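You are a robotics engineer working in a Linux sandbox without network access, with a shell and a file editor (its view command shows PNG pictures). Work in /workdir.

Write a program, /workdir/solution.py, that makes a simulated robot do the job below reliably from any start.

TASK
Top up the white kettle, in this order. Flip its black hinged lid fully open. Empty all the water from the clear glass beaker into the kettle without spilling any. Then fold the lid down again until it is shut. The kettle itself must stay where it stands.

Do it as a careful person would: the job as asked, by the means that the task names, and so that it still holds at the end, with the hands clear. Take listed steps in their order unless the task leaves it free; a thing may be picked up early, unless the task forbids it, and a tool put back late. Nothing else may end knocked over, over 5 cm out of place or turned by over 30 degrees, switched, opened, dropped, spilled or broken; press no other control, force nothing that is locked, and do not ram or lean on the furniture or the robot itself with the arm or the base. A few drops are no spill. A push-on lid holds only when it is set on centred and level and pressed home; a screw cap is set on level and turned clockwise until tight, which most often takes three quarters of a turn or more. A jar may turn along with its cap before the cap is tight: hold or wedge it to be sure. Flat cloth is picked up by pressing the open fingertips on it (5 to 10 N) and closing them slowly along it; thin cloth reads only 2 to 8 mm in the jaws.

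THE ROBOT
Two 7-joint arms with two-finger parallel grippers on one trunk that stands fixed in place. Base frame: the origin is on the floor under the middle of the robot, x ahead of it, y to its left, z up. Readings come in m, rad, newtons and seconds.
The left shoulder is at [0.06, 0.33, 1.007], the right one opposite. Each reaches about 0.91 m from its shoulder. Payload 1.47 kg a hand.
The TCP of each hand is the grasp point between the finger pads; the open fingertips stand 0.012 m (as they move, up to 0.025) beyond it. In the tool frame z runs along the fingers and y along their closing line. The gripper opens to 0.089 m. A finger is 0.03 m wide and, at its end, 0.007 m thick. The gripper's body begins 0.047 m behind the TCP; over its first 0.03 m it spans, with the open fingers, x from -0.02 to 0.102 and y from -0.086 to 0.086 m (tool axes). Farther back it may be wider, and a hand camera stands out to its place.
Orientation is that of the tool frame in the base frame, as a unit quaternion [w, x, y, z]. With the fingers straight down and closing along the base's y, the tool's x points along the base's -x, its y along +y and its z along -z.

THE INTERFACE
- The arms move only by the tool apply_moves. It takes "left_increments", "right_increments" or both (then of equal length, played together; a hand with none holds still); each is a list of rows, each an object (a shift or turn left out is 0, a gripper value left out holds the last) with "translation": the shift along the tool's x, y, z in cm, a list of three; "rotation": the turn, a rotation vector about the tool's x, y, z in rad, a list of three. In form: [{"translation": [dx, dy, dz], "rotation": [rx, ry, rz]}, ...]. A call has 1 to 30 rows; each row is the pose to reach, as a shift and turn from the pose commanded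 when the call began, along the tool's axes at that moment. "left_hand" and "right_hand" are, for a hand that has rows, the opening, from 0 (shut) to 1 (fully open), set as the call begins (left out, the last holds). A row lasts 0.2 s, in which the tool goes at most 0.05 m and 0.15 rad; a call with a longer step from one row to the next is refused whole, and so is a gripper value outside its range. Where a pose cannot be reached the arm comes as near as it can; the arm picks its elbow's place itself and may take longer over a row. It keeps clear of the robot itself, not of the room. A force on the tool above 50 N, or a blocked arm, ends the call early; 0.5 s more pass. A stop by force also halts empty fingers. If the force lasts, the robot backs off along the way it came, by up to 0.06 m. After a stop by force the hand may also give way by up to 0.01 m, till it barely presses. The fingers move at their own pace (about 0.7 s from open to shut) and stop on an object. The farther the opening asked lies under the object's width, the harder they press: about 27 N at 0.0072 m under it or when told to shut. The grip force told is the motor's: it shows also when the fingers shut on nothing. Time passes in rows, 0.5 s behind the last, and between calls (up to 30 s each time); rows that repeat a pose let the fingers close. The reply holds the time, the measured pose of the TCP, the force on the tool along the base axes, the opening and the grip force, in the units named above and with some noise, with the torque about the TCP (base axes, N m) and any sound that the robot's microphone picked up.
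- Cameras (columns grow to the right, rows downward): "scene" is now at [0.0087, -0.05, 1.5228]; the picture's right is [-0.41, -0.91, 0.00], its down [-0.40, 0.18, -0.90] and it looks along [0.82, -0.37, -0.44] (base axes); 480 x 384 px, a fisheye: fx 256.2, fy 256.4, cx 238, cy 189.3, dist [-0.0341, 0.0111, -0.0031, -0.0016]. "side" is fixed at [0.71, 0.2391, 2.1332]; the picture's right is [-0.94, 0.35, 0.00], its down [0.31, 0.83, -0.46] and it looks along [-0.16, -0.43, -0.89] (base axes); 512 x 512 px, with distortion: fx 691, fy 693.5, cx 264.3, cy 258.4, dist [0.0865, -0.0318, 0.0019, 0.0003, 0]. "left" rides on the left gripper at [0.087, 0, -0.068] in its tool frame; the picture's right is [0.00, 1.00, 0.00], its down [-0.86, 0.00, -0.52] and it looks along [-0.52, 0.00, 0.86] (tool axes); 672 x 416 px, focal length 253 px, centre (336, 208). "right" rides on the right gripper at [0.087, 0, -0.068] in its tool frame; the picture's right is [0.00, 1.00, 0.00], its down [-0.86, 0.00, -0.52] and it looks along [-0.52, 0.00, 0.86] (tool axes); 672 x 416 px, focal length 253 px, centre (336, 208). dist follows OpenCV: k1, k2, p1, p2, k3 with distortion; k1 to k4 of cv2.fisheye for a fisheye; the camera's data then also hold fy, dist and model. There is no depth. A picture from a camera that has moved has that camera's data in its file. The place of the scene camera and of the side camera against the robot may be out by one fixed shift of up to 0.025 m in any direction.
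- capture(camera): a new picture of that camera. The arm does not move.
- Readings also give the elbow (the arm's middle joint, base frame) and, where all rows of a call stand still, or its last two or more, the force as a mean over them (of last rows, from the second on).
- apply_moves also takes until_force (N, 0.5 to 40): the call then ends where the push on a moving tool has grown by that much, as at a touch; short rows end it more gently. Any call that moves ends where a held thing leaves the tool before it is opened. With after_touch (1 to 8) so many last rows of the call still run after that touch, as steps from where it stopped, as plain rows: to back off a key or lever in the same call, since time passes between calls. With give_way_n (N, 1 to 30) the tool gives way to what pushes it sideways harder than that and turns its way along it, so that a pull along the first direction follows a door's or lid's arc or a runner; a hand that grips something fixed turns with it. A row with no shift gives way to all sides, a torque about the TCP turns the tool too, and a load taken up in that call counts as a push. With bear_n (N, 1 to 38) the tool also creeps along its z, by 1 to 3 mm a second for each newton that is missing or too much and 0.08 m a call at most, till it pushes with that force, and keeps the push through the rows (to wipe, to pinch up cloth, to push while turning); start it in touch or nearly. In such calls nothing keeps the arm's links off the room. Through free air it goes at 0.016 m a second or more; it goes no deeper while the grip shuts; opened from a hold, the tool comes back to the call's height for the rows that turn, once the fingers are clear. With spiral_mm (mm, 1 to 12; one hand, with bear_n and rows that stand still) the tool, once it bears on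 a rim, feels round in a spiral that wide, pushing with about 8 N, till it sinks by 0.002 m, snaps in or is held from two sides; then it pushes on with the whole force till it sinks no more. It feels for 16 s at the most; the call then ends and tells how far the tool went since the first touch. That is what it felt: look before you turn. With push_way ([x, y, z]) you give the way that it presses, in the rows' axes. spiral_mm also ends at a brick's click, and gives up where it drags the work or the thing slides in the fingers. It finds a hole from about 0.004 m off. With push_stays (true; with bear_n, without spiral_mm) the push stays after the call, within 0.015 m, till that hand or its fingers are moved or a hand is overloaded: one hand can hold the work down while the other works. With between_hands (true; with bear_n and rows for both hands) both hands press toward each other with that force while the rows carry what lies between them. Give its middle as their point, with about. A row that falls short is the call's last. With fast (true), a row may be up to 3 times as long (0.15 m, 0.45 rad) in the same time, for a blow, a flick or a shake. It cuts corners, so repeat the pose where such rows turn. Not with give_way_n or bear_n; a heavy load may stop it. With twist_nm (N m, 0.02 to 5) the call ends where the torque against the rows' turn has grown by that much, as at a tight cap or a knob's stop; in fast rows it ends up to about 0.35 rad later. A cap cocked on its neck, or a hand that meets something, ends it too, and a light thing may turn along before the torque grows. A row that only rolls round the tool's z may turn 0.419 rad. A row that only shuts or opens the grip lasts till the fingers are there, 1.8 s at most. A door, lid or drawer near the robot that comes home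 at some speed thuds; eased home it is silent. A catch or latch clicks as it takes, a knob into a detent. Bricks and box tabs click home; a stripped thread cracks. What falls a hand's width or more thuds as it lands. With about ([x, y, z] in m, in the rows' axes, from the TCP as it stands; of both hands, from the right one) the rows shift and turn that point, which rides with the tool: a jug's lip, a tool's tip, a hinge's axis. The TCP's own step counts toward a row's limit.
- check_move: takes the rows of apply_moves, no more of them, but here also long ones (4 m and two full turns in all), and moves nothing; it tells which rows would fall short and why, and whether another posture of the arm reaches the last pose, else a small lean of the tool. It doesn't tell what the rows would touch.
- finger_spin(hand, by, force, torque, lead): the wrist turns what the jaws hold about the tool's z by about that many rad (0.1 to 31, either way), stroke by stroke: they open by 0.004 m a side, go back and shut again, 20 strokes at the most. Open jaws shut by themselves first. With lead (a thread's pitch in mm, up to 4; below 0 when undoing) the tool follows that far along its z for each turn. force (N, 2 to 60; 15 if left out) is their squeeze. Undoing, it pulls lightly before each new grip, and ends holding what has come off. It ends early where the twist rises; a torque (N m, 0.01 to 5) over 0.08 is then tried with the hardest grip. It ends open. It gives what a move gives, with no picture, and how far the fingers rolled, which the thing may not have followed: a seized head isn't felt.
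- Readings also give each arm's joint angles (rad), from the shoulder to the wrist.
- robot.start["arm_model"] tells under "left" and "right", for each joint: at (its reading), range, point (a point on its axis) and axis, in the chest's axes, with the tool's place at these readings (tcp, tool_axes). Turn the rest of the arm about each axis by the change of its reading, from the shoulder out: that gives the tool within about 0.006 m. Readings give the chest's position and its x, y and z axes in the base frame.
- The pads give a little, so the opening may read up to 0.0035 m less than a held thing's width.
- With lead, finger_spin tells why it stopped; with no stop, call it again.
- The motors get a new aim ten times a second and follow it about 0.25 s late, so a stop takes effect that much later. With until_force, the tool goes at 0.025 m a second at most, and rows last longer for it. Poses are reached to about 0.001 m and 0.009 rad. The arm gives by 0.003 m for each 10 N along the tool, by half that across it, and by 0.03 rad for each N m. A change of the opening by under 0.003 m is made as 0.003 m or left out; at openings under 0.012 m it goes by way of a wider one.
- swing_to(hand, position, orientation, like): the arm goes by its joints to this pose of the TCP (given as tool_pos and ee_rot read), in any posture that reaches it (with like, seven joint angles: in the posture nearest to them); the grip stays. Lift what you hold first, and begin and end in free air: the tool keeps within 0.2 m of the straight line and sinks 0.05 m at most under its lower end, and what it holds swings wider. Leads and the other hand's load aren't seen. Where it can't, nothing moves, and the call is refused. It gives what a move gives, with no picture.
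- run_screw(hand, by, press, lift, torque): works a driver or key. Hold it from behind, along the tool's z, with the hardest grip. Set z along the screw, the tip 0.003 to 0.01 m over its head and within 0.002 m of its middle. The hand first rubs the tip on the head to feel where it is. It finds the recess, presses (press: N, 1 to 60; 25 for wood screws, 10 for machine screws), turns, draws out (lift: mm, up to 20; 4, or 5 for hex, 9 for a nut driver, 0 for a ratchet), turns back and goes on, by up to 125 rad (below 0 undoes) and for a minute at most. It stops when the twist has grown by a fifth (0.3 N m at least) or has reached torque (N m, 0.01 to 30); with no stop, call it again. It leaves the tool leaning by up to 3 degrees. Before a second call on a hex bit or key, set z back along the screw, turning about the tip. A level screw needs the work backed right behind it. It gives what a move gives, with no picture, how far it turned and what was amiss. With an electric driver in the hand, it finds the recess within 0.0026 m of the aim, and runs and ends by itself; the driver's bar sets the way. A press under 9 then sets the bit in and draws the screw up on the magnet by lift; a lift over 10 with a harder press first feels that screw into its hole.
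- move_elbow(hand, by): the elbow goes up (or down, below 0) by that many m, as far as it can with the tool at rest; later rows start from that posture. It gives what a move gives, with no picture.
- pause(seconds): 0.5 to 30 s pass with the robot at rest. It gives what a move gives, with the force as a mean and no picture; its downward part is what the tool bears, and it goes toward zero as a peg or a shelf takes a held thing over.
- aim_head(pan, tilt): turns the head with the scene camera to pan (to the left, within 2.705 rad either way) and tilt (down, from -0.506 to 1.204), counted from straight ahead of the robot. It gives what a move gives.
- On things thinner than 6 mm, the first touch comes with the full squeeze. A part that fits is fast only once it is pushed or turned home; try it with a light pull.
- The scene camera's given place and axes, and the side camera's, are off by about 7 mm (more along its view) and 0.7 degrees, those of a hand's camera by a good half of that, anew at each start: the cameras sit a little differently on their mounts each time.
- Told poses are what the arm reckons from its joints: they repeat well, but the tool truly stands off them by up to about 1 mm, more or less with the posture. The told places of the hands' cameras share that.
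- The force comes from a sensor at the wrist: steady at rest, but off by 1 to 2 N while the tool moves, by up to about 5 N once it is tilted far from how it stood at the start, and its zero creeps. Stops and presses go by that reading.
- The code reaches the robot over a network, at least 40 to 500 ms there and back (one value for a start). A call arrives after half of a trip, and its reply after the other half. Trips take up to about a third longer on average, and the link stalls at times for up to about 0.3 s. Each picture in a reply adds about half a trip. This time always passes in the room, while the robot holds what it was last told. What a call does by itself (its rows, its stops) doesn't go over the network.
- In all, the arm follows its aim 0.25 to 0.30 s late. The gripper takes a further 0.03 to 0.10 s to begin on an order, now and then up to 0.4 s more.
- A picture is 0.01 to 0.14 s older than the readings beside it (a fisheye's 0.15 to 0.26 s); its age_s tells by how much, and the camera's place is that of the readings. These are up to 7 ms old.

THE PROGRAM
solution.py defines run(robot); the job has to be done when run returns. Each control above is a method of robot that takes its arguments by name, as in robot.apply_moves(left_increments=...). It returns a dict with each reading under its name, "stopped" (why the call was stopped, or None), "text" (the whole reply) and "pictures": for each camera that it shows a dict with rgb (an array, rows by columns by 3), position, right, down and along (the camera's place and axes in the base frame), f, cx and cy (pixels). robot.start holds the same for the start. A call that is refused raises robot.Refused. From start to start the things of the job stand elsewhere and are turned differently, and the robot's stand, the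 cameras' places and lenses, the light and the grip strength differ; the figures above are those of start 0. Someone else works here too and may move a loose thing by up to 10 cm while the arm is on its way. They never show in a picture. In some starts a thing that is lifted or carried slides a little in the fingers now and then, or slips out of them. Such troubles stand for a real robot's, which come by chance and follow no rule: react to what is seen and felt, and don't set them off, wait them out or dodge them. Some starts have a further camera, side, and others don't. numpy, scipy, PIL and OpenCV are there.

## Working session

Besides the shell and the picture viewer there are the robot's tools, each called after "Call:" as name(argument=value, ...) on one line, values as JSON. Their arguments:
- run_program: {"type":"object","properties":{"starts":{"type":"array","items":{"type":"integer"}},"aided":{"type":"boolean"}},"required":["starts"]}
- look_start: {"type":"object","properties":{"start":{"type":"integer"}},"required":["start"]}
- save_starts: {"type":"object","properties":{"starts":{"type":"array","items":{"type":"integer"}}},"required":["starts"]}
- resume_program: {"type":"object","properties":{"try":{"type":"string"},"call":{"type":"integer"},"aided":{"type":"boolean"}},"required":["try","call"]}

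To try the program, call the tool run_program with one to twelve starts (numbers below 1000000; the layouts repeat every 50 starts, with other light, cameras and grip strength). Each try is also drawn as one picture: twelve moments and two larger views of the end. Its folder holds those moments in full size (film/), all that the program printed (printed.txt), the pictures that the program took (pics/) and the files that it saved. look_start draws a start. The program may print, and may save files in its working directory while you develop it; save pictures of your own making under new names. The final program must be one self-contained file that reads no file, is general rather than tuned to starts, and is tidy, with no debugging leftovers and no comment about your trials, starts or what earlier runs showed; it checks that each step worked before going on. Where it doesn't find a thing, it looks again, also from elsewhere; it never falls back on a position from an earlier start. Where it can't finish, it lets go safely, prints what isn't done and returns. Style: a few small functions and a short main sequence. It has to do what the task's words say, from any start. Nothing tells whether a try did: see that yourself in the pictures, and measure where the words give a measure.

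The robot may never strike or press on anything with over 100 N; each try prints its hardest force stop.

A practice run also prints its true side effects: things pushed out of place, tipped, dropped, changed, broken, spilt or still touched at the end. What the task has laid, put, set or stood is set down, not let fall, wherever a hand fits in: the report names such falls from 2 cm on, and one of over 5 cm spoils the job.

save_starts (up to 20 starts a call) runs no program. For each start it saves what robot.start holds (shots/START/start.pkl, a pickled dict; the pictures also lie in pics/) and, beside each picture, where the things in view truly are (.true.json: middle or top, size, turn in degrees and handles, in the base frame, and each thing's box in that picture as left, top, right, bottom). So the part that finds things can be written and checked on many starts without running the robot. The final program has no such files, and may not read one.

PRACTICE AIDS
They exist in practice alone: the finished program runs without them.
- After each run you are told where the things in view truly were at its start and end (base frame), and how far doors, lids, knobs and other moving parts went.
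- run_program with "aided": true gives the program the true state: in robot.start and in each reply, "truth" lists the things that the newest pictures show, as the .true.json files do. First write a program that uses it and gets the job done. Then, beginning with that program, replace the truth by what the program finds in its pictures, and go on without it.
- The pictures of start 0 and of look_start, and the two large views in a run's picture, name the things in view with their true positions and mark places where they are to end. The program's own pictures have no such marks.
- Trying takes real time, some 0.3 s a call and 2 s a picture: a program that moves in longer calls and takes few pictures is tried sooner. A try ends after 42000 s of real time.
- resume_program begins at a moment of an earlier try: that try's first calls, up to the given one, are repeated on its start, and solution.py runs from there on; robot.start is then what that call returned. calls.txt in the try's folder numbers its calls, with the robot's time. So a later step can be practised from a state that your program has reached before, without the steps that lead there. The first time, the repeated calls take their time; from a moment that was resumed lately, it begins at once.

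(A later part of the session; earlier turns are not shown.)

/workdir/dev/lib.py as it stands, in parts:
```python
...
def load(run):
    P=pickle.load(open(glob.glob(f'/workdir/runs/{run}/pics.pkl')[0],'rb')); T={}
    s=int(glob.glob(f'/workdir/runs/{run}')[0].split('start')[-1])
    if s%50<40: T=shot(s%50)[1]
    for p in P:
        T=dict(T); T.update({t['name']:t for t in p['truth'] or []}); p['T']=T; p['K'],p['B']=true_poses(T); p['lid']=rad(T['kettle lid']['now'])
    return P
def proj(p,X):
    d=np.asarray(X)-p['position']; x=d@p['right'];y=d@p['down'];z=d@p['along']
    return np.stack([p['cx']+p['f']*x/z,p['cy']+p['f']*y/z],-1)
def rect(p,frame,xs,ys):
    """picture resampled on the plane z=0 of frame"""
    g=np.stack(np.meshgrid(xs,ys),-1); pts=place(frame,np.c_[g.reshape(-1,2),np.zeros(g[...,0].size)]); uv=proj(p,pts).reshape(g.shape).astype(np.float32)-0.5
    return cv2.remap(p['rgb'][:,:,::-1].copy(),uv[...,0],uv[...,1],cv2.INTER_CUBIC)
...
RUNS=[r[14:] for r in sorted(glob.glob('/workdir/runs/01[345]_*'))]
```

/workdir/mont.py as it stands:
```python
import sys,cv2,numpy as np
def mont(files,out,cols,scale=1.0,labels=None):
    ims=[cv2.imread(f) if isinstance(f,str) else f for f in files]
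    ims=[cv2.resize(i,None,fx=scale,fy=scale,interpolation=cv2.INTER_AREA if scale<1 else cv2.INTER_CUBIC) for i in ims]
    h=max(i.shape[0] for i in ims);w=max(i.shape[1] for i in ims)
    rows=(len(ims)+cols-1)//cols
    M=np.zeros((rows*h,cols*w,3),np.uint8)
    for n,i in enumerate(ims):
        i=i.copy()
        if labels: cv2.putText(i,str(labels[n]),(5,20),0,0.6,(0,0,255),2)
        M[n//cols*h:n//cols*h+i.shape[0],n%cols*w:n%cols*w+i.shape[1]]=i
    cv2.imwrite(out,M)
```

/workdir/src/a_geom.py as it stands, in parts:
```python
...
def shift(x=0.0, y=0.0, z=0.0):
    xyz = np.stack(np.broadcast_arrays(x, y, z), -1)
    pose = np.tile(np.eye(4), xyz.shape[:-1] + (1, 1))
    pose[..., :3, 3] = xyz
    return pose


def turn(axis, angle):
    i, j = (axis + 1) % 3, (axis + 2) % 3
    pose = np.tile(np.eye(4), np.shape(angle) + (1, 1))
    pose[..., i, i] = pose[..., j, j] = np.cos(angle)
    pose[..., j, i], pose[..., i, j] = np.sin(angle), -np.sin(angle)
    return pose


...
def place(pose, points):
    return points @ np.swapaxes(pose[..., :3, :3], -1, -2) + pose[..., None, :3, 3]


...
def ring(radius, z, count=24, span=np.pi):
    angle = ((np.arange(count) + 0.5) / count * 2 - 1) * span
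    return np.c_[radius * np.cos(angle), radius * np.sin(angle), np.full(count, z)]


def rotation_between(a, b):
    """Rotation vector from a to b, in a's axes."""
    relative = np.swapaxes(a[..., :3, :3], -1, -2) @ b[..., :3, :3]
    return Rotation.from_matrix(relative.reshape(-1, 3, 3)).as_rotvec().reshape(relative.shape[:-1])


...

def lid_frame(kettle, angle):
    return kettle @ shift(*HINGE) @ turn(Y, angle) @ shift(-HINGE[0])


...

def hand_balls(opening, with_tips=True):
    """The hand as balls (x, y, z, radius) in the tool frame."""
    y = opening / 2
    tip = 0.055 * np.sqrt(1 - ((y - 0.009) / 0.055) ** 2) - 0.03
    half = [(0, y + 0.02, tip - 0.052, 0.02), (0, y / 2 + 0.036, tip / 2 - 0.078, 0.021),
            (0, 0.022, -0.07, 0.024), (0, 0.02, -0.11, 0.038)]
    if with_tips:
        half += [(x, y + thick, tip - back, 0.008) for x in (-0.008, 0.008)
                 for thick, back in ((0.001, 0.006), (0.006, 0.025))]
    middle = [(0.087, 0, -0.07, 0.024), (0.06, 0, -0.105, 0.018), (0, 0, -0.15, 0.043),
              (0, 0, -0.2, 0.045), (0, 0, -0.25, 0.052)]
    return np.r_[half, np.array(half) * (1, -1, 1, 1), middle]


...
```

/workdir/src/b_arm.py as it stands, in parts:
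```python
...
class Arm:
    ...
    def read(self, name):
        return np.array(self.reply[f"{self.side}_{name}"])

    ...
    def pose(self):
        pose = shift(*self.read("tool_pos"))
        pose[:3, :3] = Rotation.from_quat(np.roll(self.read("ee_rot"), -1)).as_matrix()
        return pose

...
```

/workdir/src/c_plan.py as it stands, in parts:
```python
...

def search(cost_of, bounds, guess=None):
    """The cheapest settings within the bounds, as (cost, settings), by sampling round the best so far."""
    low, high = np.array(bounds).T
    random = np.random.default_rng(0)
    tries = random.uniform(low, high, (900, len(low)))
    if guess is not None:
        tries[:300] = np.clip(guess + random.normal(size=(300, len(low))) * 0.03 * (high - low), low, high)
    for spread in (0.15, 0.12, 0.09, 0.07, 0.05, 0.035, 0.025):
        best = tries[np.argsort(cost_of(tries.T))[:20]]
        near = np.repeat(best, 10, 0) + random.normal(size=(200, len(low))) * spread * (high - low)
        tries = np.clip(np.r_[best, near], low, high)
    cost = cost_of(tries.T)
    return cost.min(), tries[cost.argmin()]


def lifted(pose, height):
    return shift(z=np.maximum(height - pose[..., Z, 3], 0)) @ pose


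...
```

View /workdir/v/m.png

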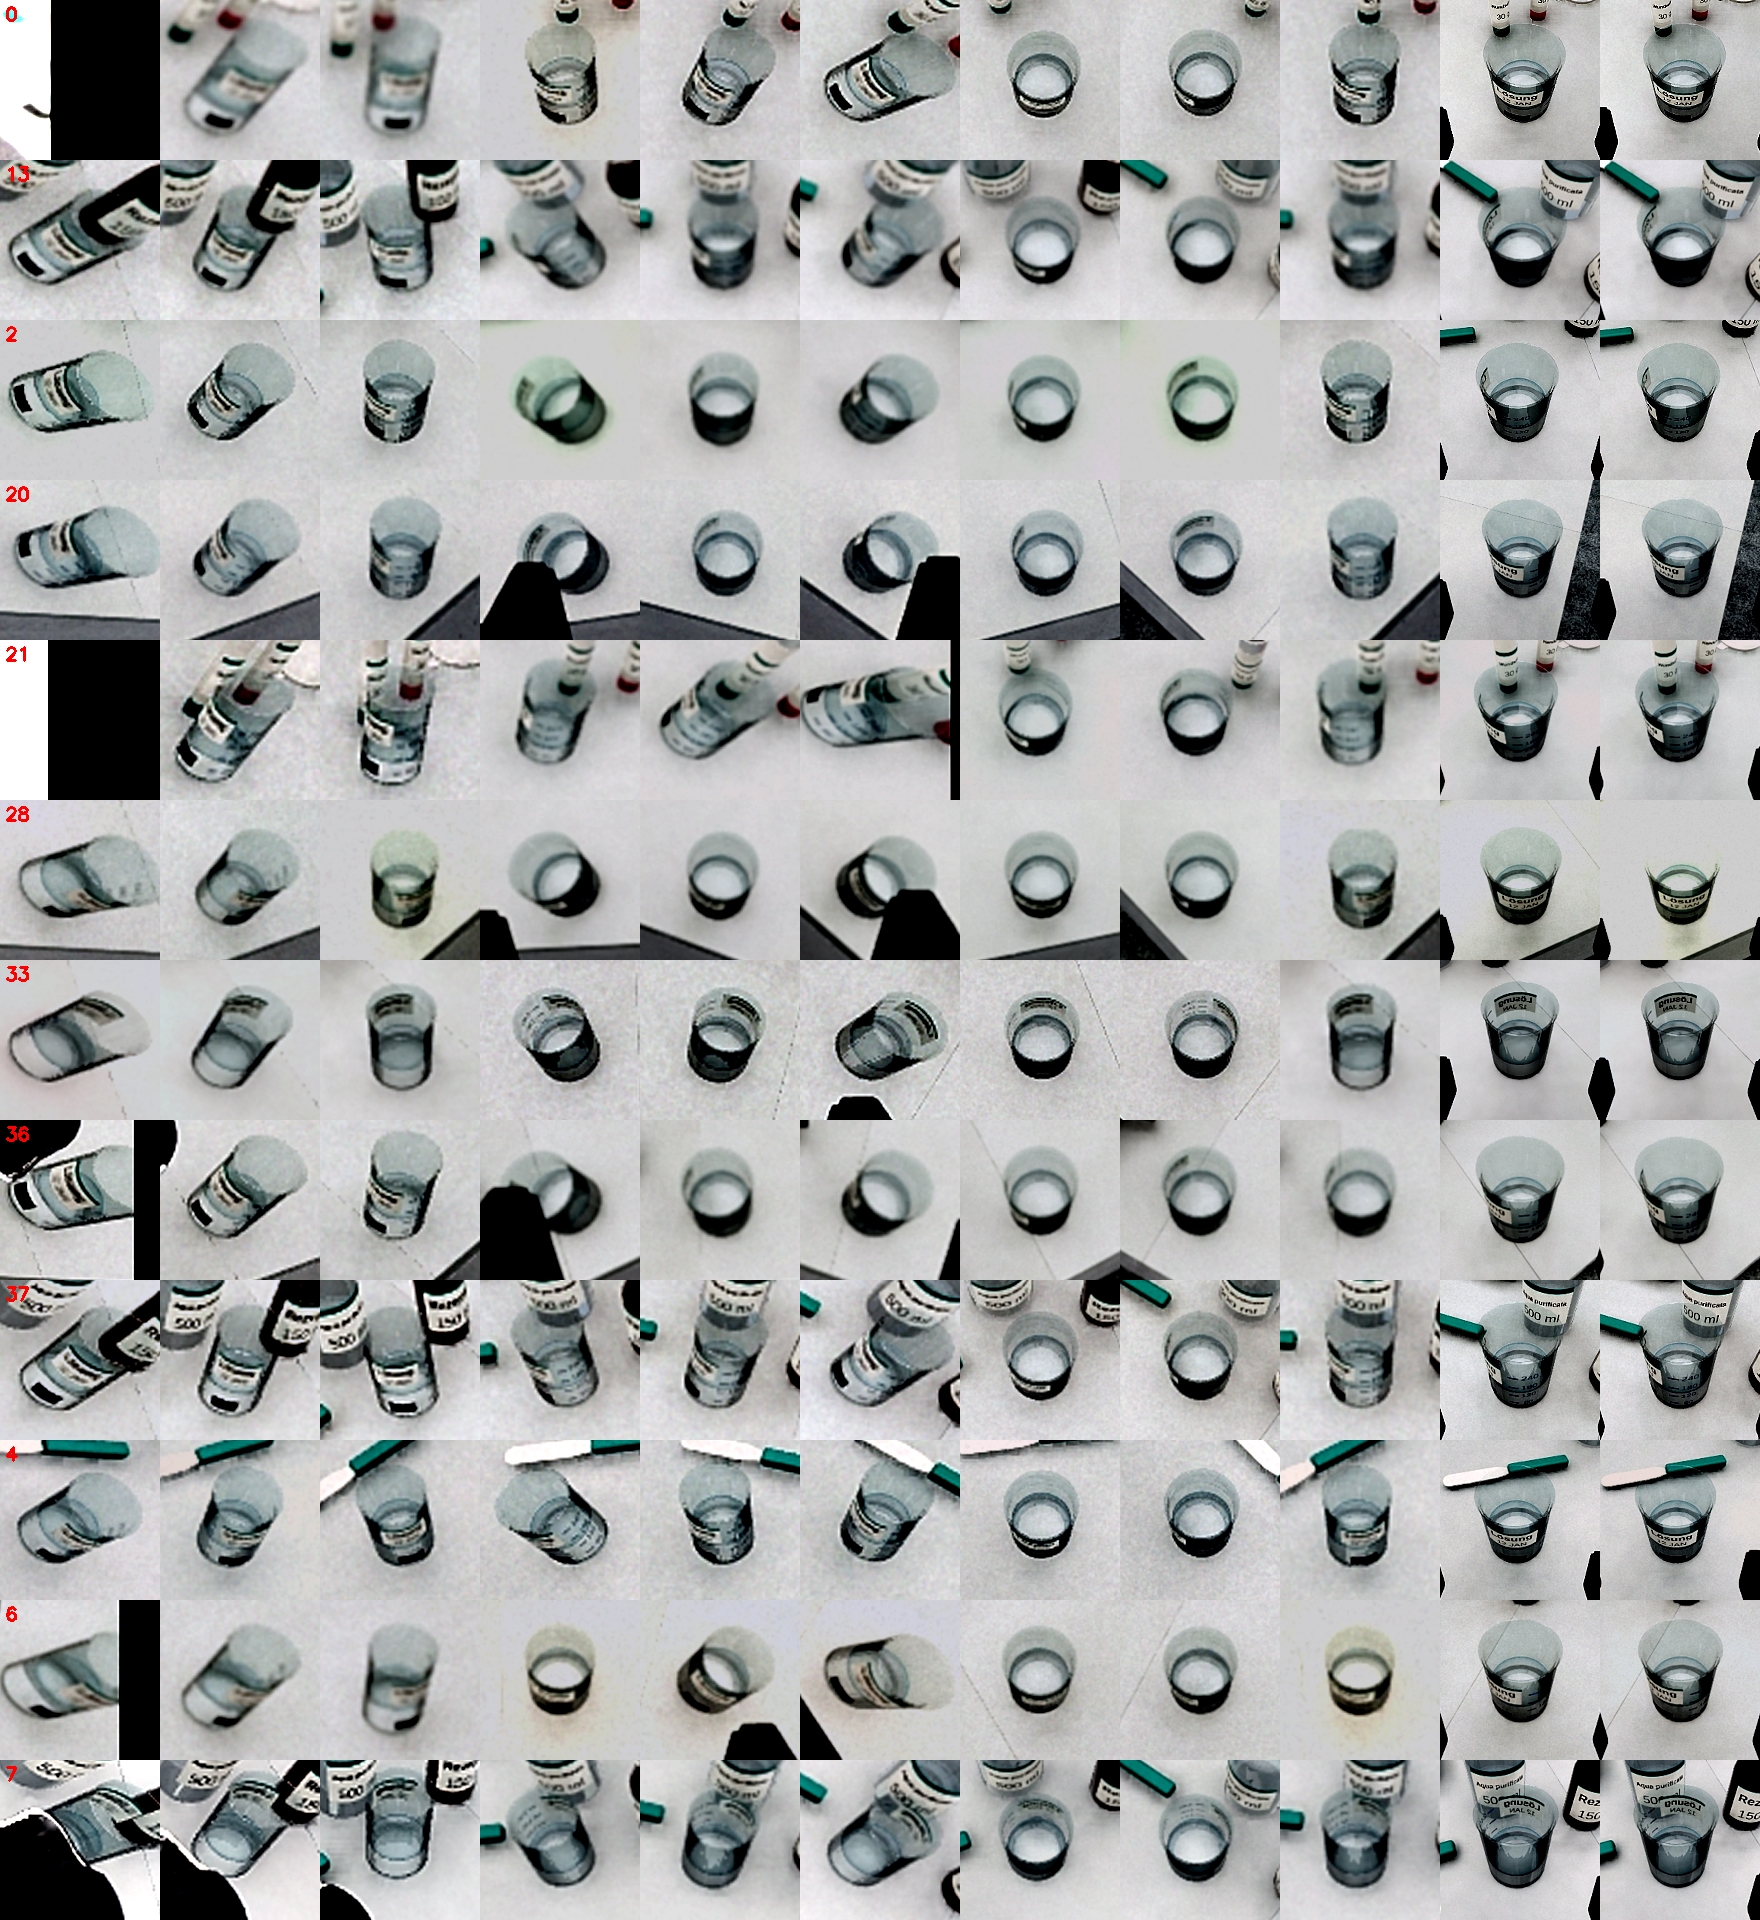

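```bash
cd /workdir; export OMP_NUM_THREADS=1; python3 - <<'EOF'
s=open('src/c_plan.py').read()
i=s.index("def search("); j=s.index("def lifted(")
s=s[:i]+s[j:]
open('src/c_plan.py','w').write(s)
s=open('src/a_geom.py').read()
s=s.replace('''def lid_frame(''','''def search(cost_of, bounds, guess=None, count=900):
    """The cheapest settings within the bounds, as (cost, settings), by sampling round the best so far."""
    low, high = np.array(bounds, float).T
    random = np.random.default_rng(0)
    tries = random.uniform(low, high, (count, len(low)))
    if guess is not None:
        tries[:300] = np.clip(guess + random.normal(size=(300, len(low))) * 0.03 * (high - low), low, high)
    for spread in np.geomspace(0.15, 0.006, 12):
        best = tries[np.argsort(cost_of(tries.T))[:20]]
        near = np.repeat(best, 10, 0) + random.normal(size=(200, len(low))) * spread * (high - low)
        tries = np.clip(np.r_[best, near], low, high)
    cost = cost_of(tries.T)
    return cost.min(), tries[cost.argmin()]


def lid_frame(''')
s=s.replace('''def rotation_between(''','''def line(*corners, count=6):
    return np.concatenate([np.linspace(a, b, count, endpoint=False) for a, b in zip(corners, corners[1:])])


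def rotation_between(''')
s=s.replace('''def hand_balls(opening, with_tips=True):
    """The hand as balls (x, y, z, radius) in the tool frame."""
    y = opening / 2
    tip = 0.055 * np.sqrt(1 - ((y - 0.009) / 0.055) ** 2) - 0.03
''','''def fingertip(opening):
    """How far the fingers stand beyond the TCP: they swing forward as they shut."""
    return np.sqrt(0.055 ** 2 - (opening / 2 - 0.009) ** 2) - 0.03


def hand_balls(opening, with_tips=True):
    """The hand as balls (x, y, z, radius) in the tool frame."""
    y, tip = opening / 2, fingertip(opening)
''')
open('src/a_geom.py','w').write(s)
EOF
cat > src/d_see.py <<'EOF'
# ---------------------------------------------------------------- seeing

CAMERA = shift(0.087, 0, -0.068) @ turn(Y, -0.543) @ turn(Z, np.pi / 2)     # in the tool frame


def edge_map(grey):
    """Brightness slopes, scaled so that every clear edge peaks near 1 and can be felt from a few pixels off."""
    total = 0
    for blur, share in ((1.0, 0.65), (3.0, 0.35)):
        slope = np.dstack(np.gradient(cv2.GaussianBlur(grey, (0, 0), blur))[::-1])
        strongest = cv2.dilate(np.linalg.norm(slope, axis=2), np.ones((int(4 * blur) + 1,) * 2))
        total = total + share * slope / (strongest[..., None] + 0.02 / blur)
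    return total.astype(np.float32)


class View:
    """A hand camera's picture. The offset tells how far the camera sits from its told place."""

    def __init__(self, picture, offset, opening=None):
        told = np.eye(4)
        told[:3] = np.column_stack([picture[name] for name in ("right", "down", "along", "position")])
        self.tool, self.pose = told @ np.linalg.inv(CAMERA), told @ shift(*offset)
        self.focal, self.centre = picture["f"], np.array([picture["cx"], picture["cy"]]) - 0.5
        rgb = picture["rgb"].astype(np.float32)
        self.colour = rgb / np.maximum(np.percentile(rgb[:250], 85, axis=(0, 1)), 30).astype(np.float32)
        self.clear = np.ones(rgb.shape[:2], np.float32)
        if opening is not None:
            self.hide_hand(opening)
        self.edges = edge_map(self.colour[..., 0]) * self.clear[..., None]

    def hide_hand(self, opening):
        y, tip = opening / 2 - 0.002, fingertip(opening) + 0.002
        finger = np.array([(x, y + out, z) for x in (-0.017, 0.017)
                           for out, z in ((0, tip), (0.011, tip), (0, tip - 0.065), (0.045, tip - 0.065))])
        for side in (1, -1):
            corners = self.pixels(place(self.tool, finger * (1, side, 1)))[0]
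            cv2.fillConvexPoly(self.clear, cv2.convexHull(np.int32(corners)), 0)
        self.clear[-25:] = 0

    def pixels(self, points):
        """Where the points show in the picture, and the pixels to a metre there."""
        local = (points - self.pose[:3, 3]) @ self.pose[:3, :3]
        scale = self.focal / np.maximum(local[..., 2:], 0.01)
        return self.centre + local[..., :2] * scale, scale

    @staticmethod
    def pick(image, pixels):
        """The image's values at these pixels; zero outside of it."""
        flat = np.float32(np.clip(pixels, -9, 9999)).reshape(-1, 1, 2)
        values = [cv2.remap(image, part, None, cv2.INTER_LINEAR) for part in np.array_split(flat, len(flat) // 30000 + 1)]
        return np.concatenate(values).reshape(pixels.shape[:-1] + image.shape[2:])

    def at(self, image, points):
        return self.pick(image, self.pixels(points)[0])

    def outline(self, curve, thickness=0.0):
        """For each point of a curve, how clearly the picture is darker to its left than to its right."""
        pixels, scale = self.pixels(curve)
        right = np.gradient(pixels, axis=-2)[..., ::-1] * (-1, 1)
        right /= np.linalg.norm(right, axis=-1, keepdims=True) + 1e-9
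        return (self.pick(self.edges, pixels + right * thickness * scale) * right).sum(-1)


FINGER = dict(px=0.0145, pz=0.0105, ty=0.0072, tz=0.0115, tx=0.015, oy=0.008)


def finger_curves(y, g=None):
    g = g or FINGER
    return [line((-g['px'], y, -0.02), (-g['px'], y, g['pz'] - 0.002), count=10),
            line((-g['px'] + 0.002, y, g['pz']), (g['px'], y, g['pz']), count=10),
            line((g['tx'], y + 0.0025, g['tz']), (g['tx'], y + g['ty'], g['tz']), count=6),
            line((g['tx'], y + g['ty'], g['tz'] - 0.001), (g['tx'], y + g['ty'], -0.002), count=6),
            line((g['tx'], y + g['oy'], -0.006), (g['tx'], y + g['oy'], -0.02), count=6)]


def camera_offset(pictures, opening):
    """How far a hand's camera sits from its told place, by the outline of its own open fingers."""
    view = View({**pictures[0], "rgb": np.max([picture["rgb"] for picture in pictures], 0)}, (0, 0, 0))
    curves = finger_curves(opening / 2)
    curves += [curve[::-1] * (1, -1, 1) for curve in curves]

    def cost_of(offset):
        tool = view.pose @ shift(*-offset) @ np.linalg.inv(CAMERA)
        return -np.concatenate([view.outline(place(tool, curve)) for curve in curves], -1).mean(-1)

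    return search(cost_of, [(-0.013, 0.013)] * 3, count=4000)
EOF
cat > dev/tcal.py <<'EOF'
exec(open('/workdir/dev/lib.py').read())
O=[]
for r in RUNS:
    P=load(r)
    for side in('left','right'):
        V=[p for p in P if p['tag']=='survey' and p['cam']==side]; t=time.time()
        c,o=camera_offset(V,V[0]['opening']); O.append(o); print(r,side,round(c,2),(o*1000).round(1),round(time.time()-t,1))
print(np.mean(O,0)*1000,np.std(O,0)*1000)
p=V[0]; told=np.eye(4); told[:3]=np.column_stack([p[n] for n in ("right","down","along","position")]); print(np.linalg.inv(p['tool'])@told,CAMERA)
EOF
python3 dev/tcal.py
```

```text
013_start1 left -0.1 [-13.   13.   -1.5] 0.1
013_start1 right -0.11 [13.   9.8  5.7] 0.1
013_start17 left -0.08 [-13.    2.2  13. ] 0.1
013_start17 right -0.1 [ 11.  -11.7 -12. ] 0.1
014_start0 left -0.13 [-12.    1.4  11.1] 0.1
014_start0 right -0.14 [12.5 12.7 -5. ] 0.1
014_start13 left -0.16 [-12.7   3.6   2.7] 0.1
014_start13 right -0.13 [-13.    4.6  10.9] 0.1
014_start2 left -0.13 [-13.    8.1  -5. ] 0.1
014_start2 right -0.18 [12.   6.5 -0.6] 0.1
014_start20 left -0.11 [13.   8.7 -5.4] 0.1
014_start20 right -0.11 [11.3 11.7 -9.7] 0.1
014_start21 left -0.13 [12.5  5.8 -9.8] 0.1
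014_start21 right -0.12 [-12.8  12.4  -6.6] 0.1
014_start28 left -0.11 [12.9  5.4 -8.9] 0.1
014_start28 right -0.1 [-8.8 12.6 13. ] 0.1
014_start33 left -0.12 [ 11.2  12.1 -12. ] 0.1
014_start33 right -0.1 [12.2  9.6  3.4] 0.1
014_start36 left -0.13 [-13.    3.   12.9] 0.1
014_start36 right -0.09 [  1.5   0.2 -13. ] 0.1
014_start37 left -0.12 [-11.6   5.8  -9.2] 0.1
014_start37 right -0.13 [-12.8  11.7   7.4] 0.1
014_start4 left -0.17 [ -9.1   6.1 -10.9] 0.1
014_start4 right -0.11 [12.7 13.   9.7] 0.1
014_start6 left -0.15 [-13.    6.3 -12.9] 0.1
014_start6 right -0.11 [9.6 5.4 5.8] 0.1
014_start7 left -0.09 [-10.5  13.    9.9] 0.1
014_start7 right -0.14 [-9.7  5.9  3.3] 0.1
015_start10 left -0.15 [ 9.2  8.6 -1.5] 0.1
015_start10 right -0.15 [10.4  1.7 13. ] 0.1
015_start11 left -0.12 [13.   9.4  0.9] 0.1
015_start11 right -0.14 [12.7  9.6 -9.7] 0.1
015_start15 left -0.14 [-12.9   4.3   7.9] 0.1
015_start15 right -0.11 [-13.   12.1  -7. ] 0.1
015_start18 left -0.11 [-11.5   4.6   3.8] 0.1
015_start18 right -0.1 [13.   0.7 13. ] 0.1
015_start22 left -0.15 [-13.   11.5   6. ] 0.1
015_start22 right -0.12 [-12.8   4.   -7.4] 0.1
015_start25 left -0.12 [-12.9  11.4 -12.7] 0.1
015_start25 right -0.13 [-12.8   7.4   9.1] 0.1
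015_start27 left -0.11 [-13.    7.8  -3.8] 0.1
015_start27 right -0.12 [12.2  9.5 -0.5] 0.1
015_start29 left -0.13 [13.   6.5 -3.1] 0.1
015_start29 right -0.12 [12.2 12.5  0.1] 0.1
015_start30 left -0.12 [-11.3  -2.1  -0.4] 0.1
015_start30 right -0.12 [11.3 -3.9 -0.5] 0.1
015_start32 left -0.13 [11.5  8.9  2.4] 0.1
015_start32 right -0.1 [10.5  9.1 11.7] 0.1
015_start38 left -0.1 [-11.7  11.3  12. ] 0.1
015_start38 right -0.14 [-12.9   9.5   1.4] 0.1
015_start8 left -0.14 [-13.    7.3   0.3] 0.1
015_start8 right -0.14 [-11.7  13.  -11. ] 0.1
[-1.27   7.193  0.2  ] [11.901  4.928  8.358]
[[-0.001 -0.857 -0.516  0.088]
 [ 1.    -0.002  0.001 -0.   ]
 [-0.002 -0.516  0.856 -0.068]
 [ 0.     0.     0.     1.   ]] [[ 0.    -0.856 -0.517  0.087]
 [ 1.     0.     0.     0.   ]
 [ 0.    -0.517  0.856 -0.068]
 [ 0.     0.     0.     1.   ]]
```

```bash
cd /workdir; export OMP_NUM_THREADS=1; python3 - <<'EOF'
s=open('src/d_see.py').read()
s=s.replace("curves += [curve[::-1] * (1, -1, 1) for curve in curves]","curves = [curve[::-1] for curve in curves] + [curve * (1, -1, 1) for curve in curves]")
open('src/d_see.py','w').write(s)
EOF
cat > dev/tcal.py <<'EOF'
exec(open('/workdir/dev/lib.py').read())
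from scipy import optimize
C=[]
for r in RUNS:
    P=load(r)
    for side in('left','right'):
        V=[p for p in P if p['tag']=='survey' and p['cam']==side]; C.append(V)
views=[View({**V[0],'rgb':np.max([p['rgb'] for p in V],0)},(0,0,0)) for V in C]
for it in range(4):
    R=[camera_offset(V,0.0888) for V in C]; O=np.array([r[1] for r in R]); sc=np.array([r[0] for r in R])
    print(it,FINGER,'score',sc.mean().round(3),sc.max().round(2),'mean',O.mean(0)*1000,'sd',O.std(0)*1000)
    keys=['px','pz','ty','tz','oy']
    def f(x):
        g=dict(FINGER,**dict(zip(keys,x/1000))); cs=finger_curves(0.0444,g); cs=[c[::-1] for c in cs]+[c*(1,-1,1) for c in cs]
        return -np.mean([np.concatenate([v.outline(place(v.pose@shift(*-o)@np.linalg.inv(CAMERA),c)) for c in cs]).mean() for v,o in zip(views,O)])
    x=optimize.minimize(f,[FINGER[k]*1000 for k in keys],method='Powell',options=dict(xtol=0.02,ftol=1e-4,maxiter=3)).x
    FINGER.update({k:round(float(v)/1000,4) for k,v in zip(keys,x)})
print(np.c_[sc,O*1000].round(2))
EOF
python3 dev/tcal.py
```

```text
0 {'px': 0.0145, 'pz': 0.0105, 'ty': 0.0072, 'tz': 0.0115, 'tx': 0.015, 'oy': 0.008} score -0.734 -0.69 mean [-0.381  0.721  1.195] sd [2.174 2.537 4.967]
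1 {'px': 0.0146, 'pz': 0.0111, 'ty': 0.0074, 'tz': 0.0108, 'tx': 0.015, 'oy': 0.0083} score -0.799 -0.76 mean [-0.383  0.714  1.193] sd [2.166 2.549 4.973]
2 {'px': 0.0146, 'pz': 0.0111, 'ty': 0.0074, 'tz': 0.0108, 'tx': 0.015, 'oy': 0.0083} score -0.799 -0.76 mean [-0.383  0.714  1.193] sd [2.166 2.549 4.973]
3 {'px': 0.0146, 'pz': 0.0111, 'ty': 0.0074, 'tz': 0.0108, 'tx': 0.015, 'oy': 0.0083} score -0.799 -0.76 mean [-0.383  0.714  1.193] sd [2.166 2.549 4.973]
[[-0.84  1.31  4.65  0.84]
 [-0.78 -1.62  1.43  8.16]
 [-0.83 -2.21 -2.14  8.28]
 [-0.78 -1.13  2.06  4.86]
 [-0.82 -1.74 -1.16  3.74]
 [-0.76 -3.08  1.32 -1.9 ]
 [-0.79 -0.79 -0.93 -6.98]
 [-0.83 -0.86 -4.38  8.49]
 [-0.8   1.45  0.   -0.12]
 [-0.83 -2.08 -1.7   3.48]
 [-0.84 -1.97  3.94 -4.09]
 [-0.79 -4.92  0.78 -2.51]
 [-0.8  -2.62 -0.39 -1.82]
 [-0.76  2.45  3.11  1.14]
 [-0.78 -0.99 -3.08 -2.53]
 [-0.78 -0.6  -0.35  4.  ]
 [-0.78 -2.56  3.85 -7.32]
 [-0.81 -1.83  0.5   6.4 ]
 [-0.83 -0.12  4.18  2.51]
 [-0.8   1.34  4.3  10.45]
 [-0.79  2.08 -2.61 -2.17]
 [-0.79  0.2   0.48  8.02]
 [-0.8   4.87 -0.66 -3.36]
 [-0.8  -1.86  1.65  6.45]
 [-0.79  1.68 -2.05 -4.16]
 [-0.81  0.6   2.75  2.37]
 [-0.8   2.38  5.74  4.97]
 [-0.8   4.24 -0.65  5.91]
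 [-0.78 -2.51  0.98 -3.58]
 [-0.79 -1.46 -3.4   5.87]
 [-0.8  -2.27  1.58  6.37]
 [-0.78 -5.86 -0.27  2.6 ]
 [-0.81  1.19 -0.62  4.9 ]
 [-0.81 -1.2   2.82 -8.3 ]
 [-0.82 -0.61  2.3  -5.89]
 [-0.78 -2.07  3.52  8.11]
 [-0.78  0.08 -1.85  2.77]
 [-0.78  2.53 -2.28  0.59]
 [-0.8   3.8   1.06 -5.6 ]
 [-0.79 -1.56 -3.24  5.51]
 [-0.79  1.51  3.83 -4.67]
 [-0.82 -1.6  -2.73 -1.67]
 [-0.82 -1.59  0.91 -1.11]
 [-0.79 -0.48  0.26 -5.22]
 [-0.81  1.41 -0.86 -6.56]
 [-0.77 -2.89  5.03  1.32]
 [-0.8  -0.71  0.72 -0.58]
 [-0.82 -1.93  5.41  1.26]
 [-0.77  1.44  4.39  6.25]
 [-0.8   2.21  1.19  7.47]
 [-0.81  0.87 -1.64  3.64]
 [-0.81  0.15 -0.57 -4.5 ]]
```

```bash
cd /workdir; export OMP_NUM_THREADS=1; python3 - <<'EOF'
s=open('src/d_see.py').read()
i=s.index("FINGER = dict"); j=s.index("def camera_offset")
s=s[:i]+s[j:]
s=s.replace('''    curves = finger_curves(opening / 2)
''','''    curves = [line(*ends) + (0, opening / 2, 0) for ends in [
        ((-0.0146, 0, -0.02), (-0.0146, 0, 0.009)), ((-0.013, 0, 0.0111), (0.0146, 0, 0.0111)),     # pad
        ((0.015, 0.0025, 0.0108), (0.015, 0.0074, 0.0108)), ((0.015, 0.0074, 0.01), (0.015, 0.0074, -0.002)),
        ((0.015, 0.0083, -0.006), (0.015, 0.0083, -0.02))]]
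''').replace("[(-0.013, 0.013)] * 3","[(-0.012, 0.012), (-0.012, 0.012), (-0.02, 0.02)]")
open('src/d_see.py','w').write(s)
EOF
cat >> dev/lib.py <<'EOF'
import os
def loadv(run):
    P=load(run); O={}
    for side in('left','right'):
        V=[p for p in P if p['tag']=='survey' and p['cam']==side]; O[side]=camera_offset(V,V[0]['opening'])[1]
    for p in P:
        p['offset']=O[p['cam']]; p['told']=p['position']; p['view']=View(p,O[p['cam']],p['opening']); p['position']=p['view'].pose[:3,3]
    return P
EOF
python3 -c "
exec(open('dev/lib.py').read())
ims=[];lab=[]
for r in RUNS[2:10]:
    P=loadv(r); p=[p for p in P if p['tag']=='near knob 0'][0]
    xs=np.arange(-0.1,0.15,0.0005); ys=np.arange(0.075,-0.075,-0.0005); im=rect(p,p['K']@shift(z=0.198),xs,ys); im=(255*(im/255.)**0.6).astype(np.uint8)
    for x in np.arange(-0.1,0.16,0.02): cv2.line(im,(int((x+0.1)/0.0005),0),(int((x+0.1)/0.0005),520),(0,0,255) if abs(x)<1e-6 else (0,200,255),1)
    for z in np.arange(-0.06,0.07,0.02): cv2.line(im,(0,int((0.075-z)/0.0005)),(520,int((0.075-z)/0.0005)),(0,0,255) if abs(z)<1e-6 else (0,200,255),1)
    for q in ring(0.058,0,60): cv2.circle(im,(int((q[0]+0.1)/0.0005),int((0.075-q[1])/0.0005)),1,(0,255,0),-1)
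    ims.append(im); lab.append(r)
mont(ims,'v/m.png',3,1.25,lab)
"
```

```text
(no output)
```

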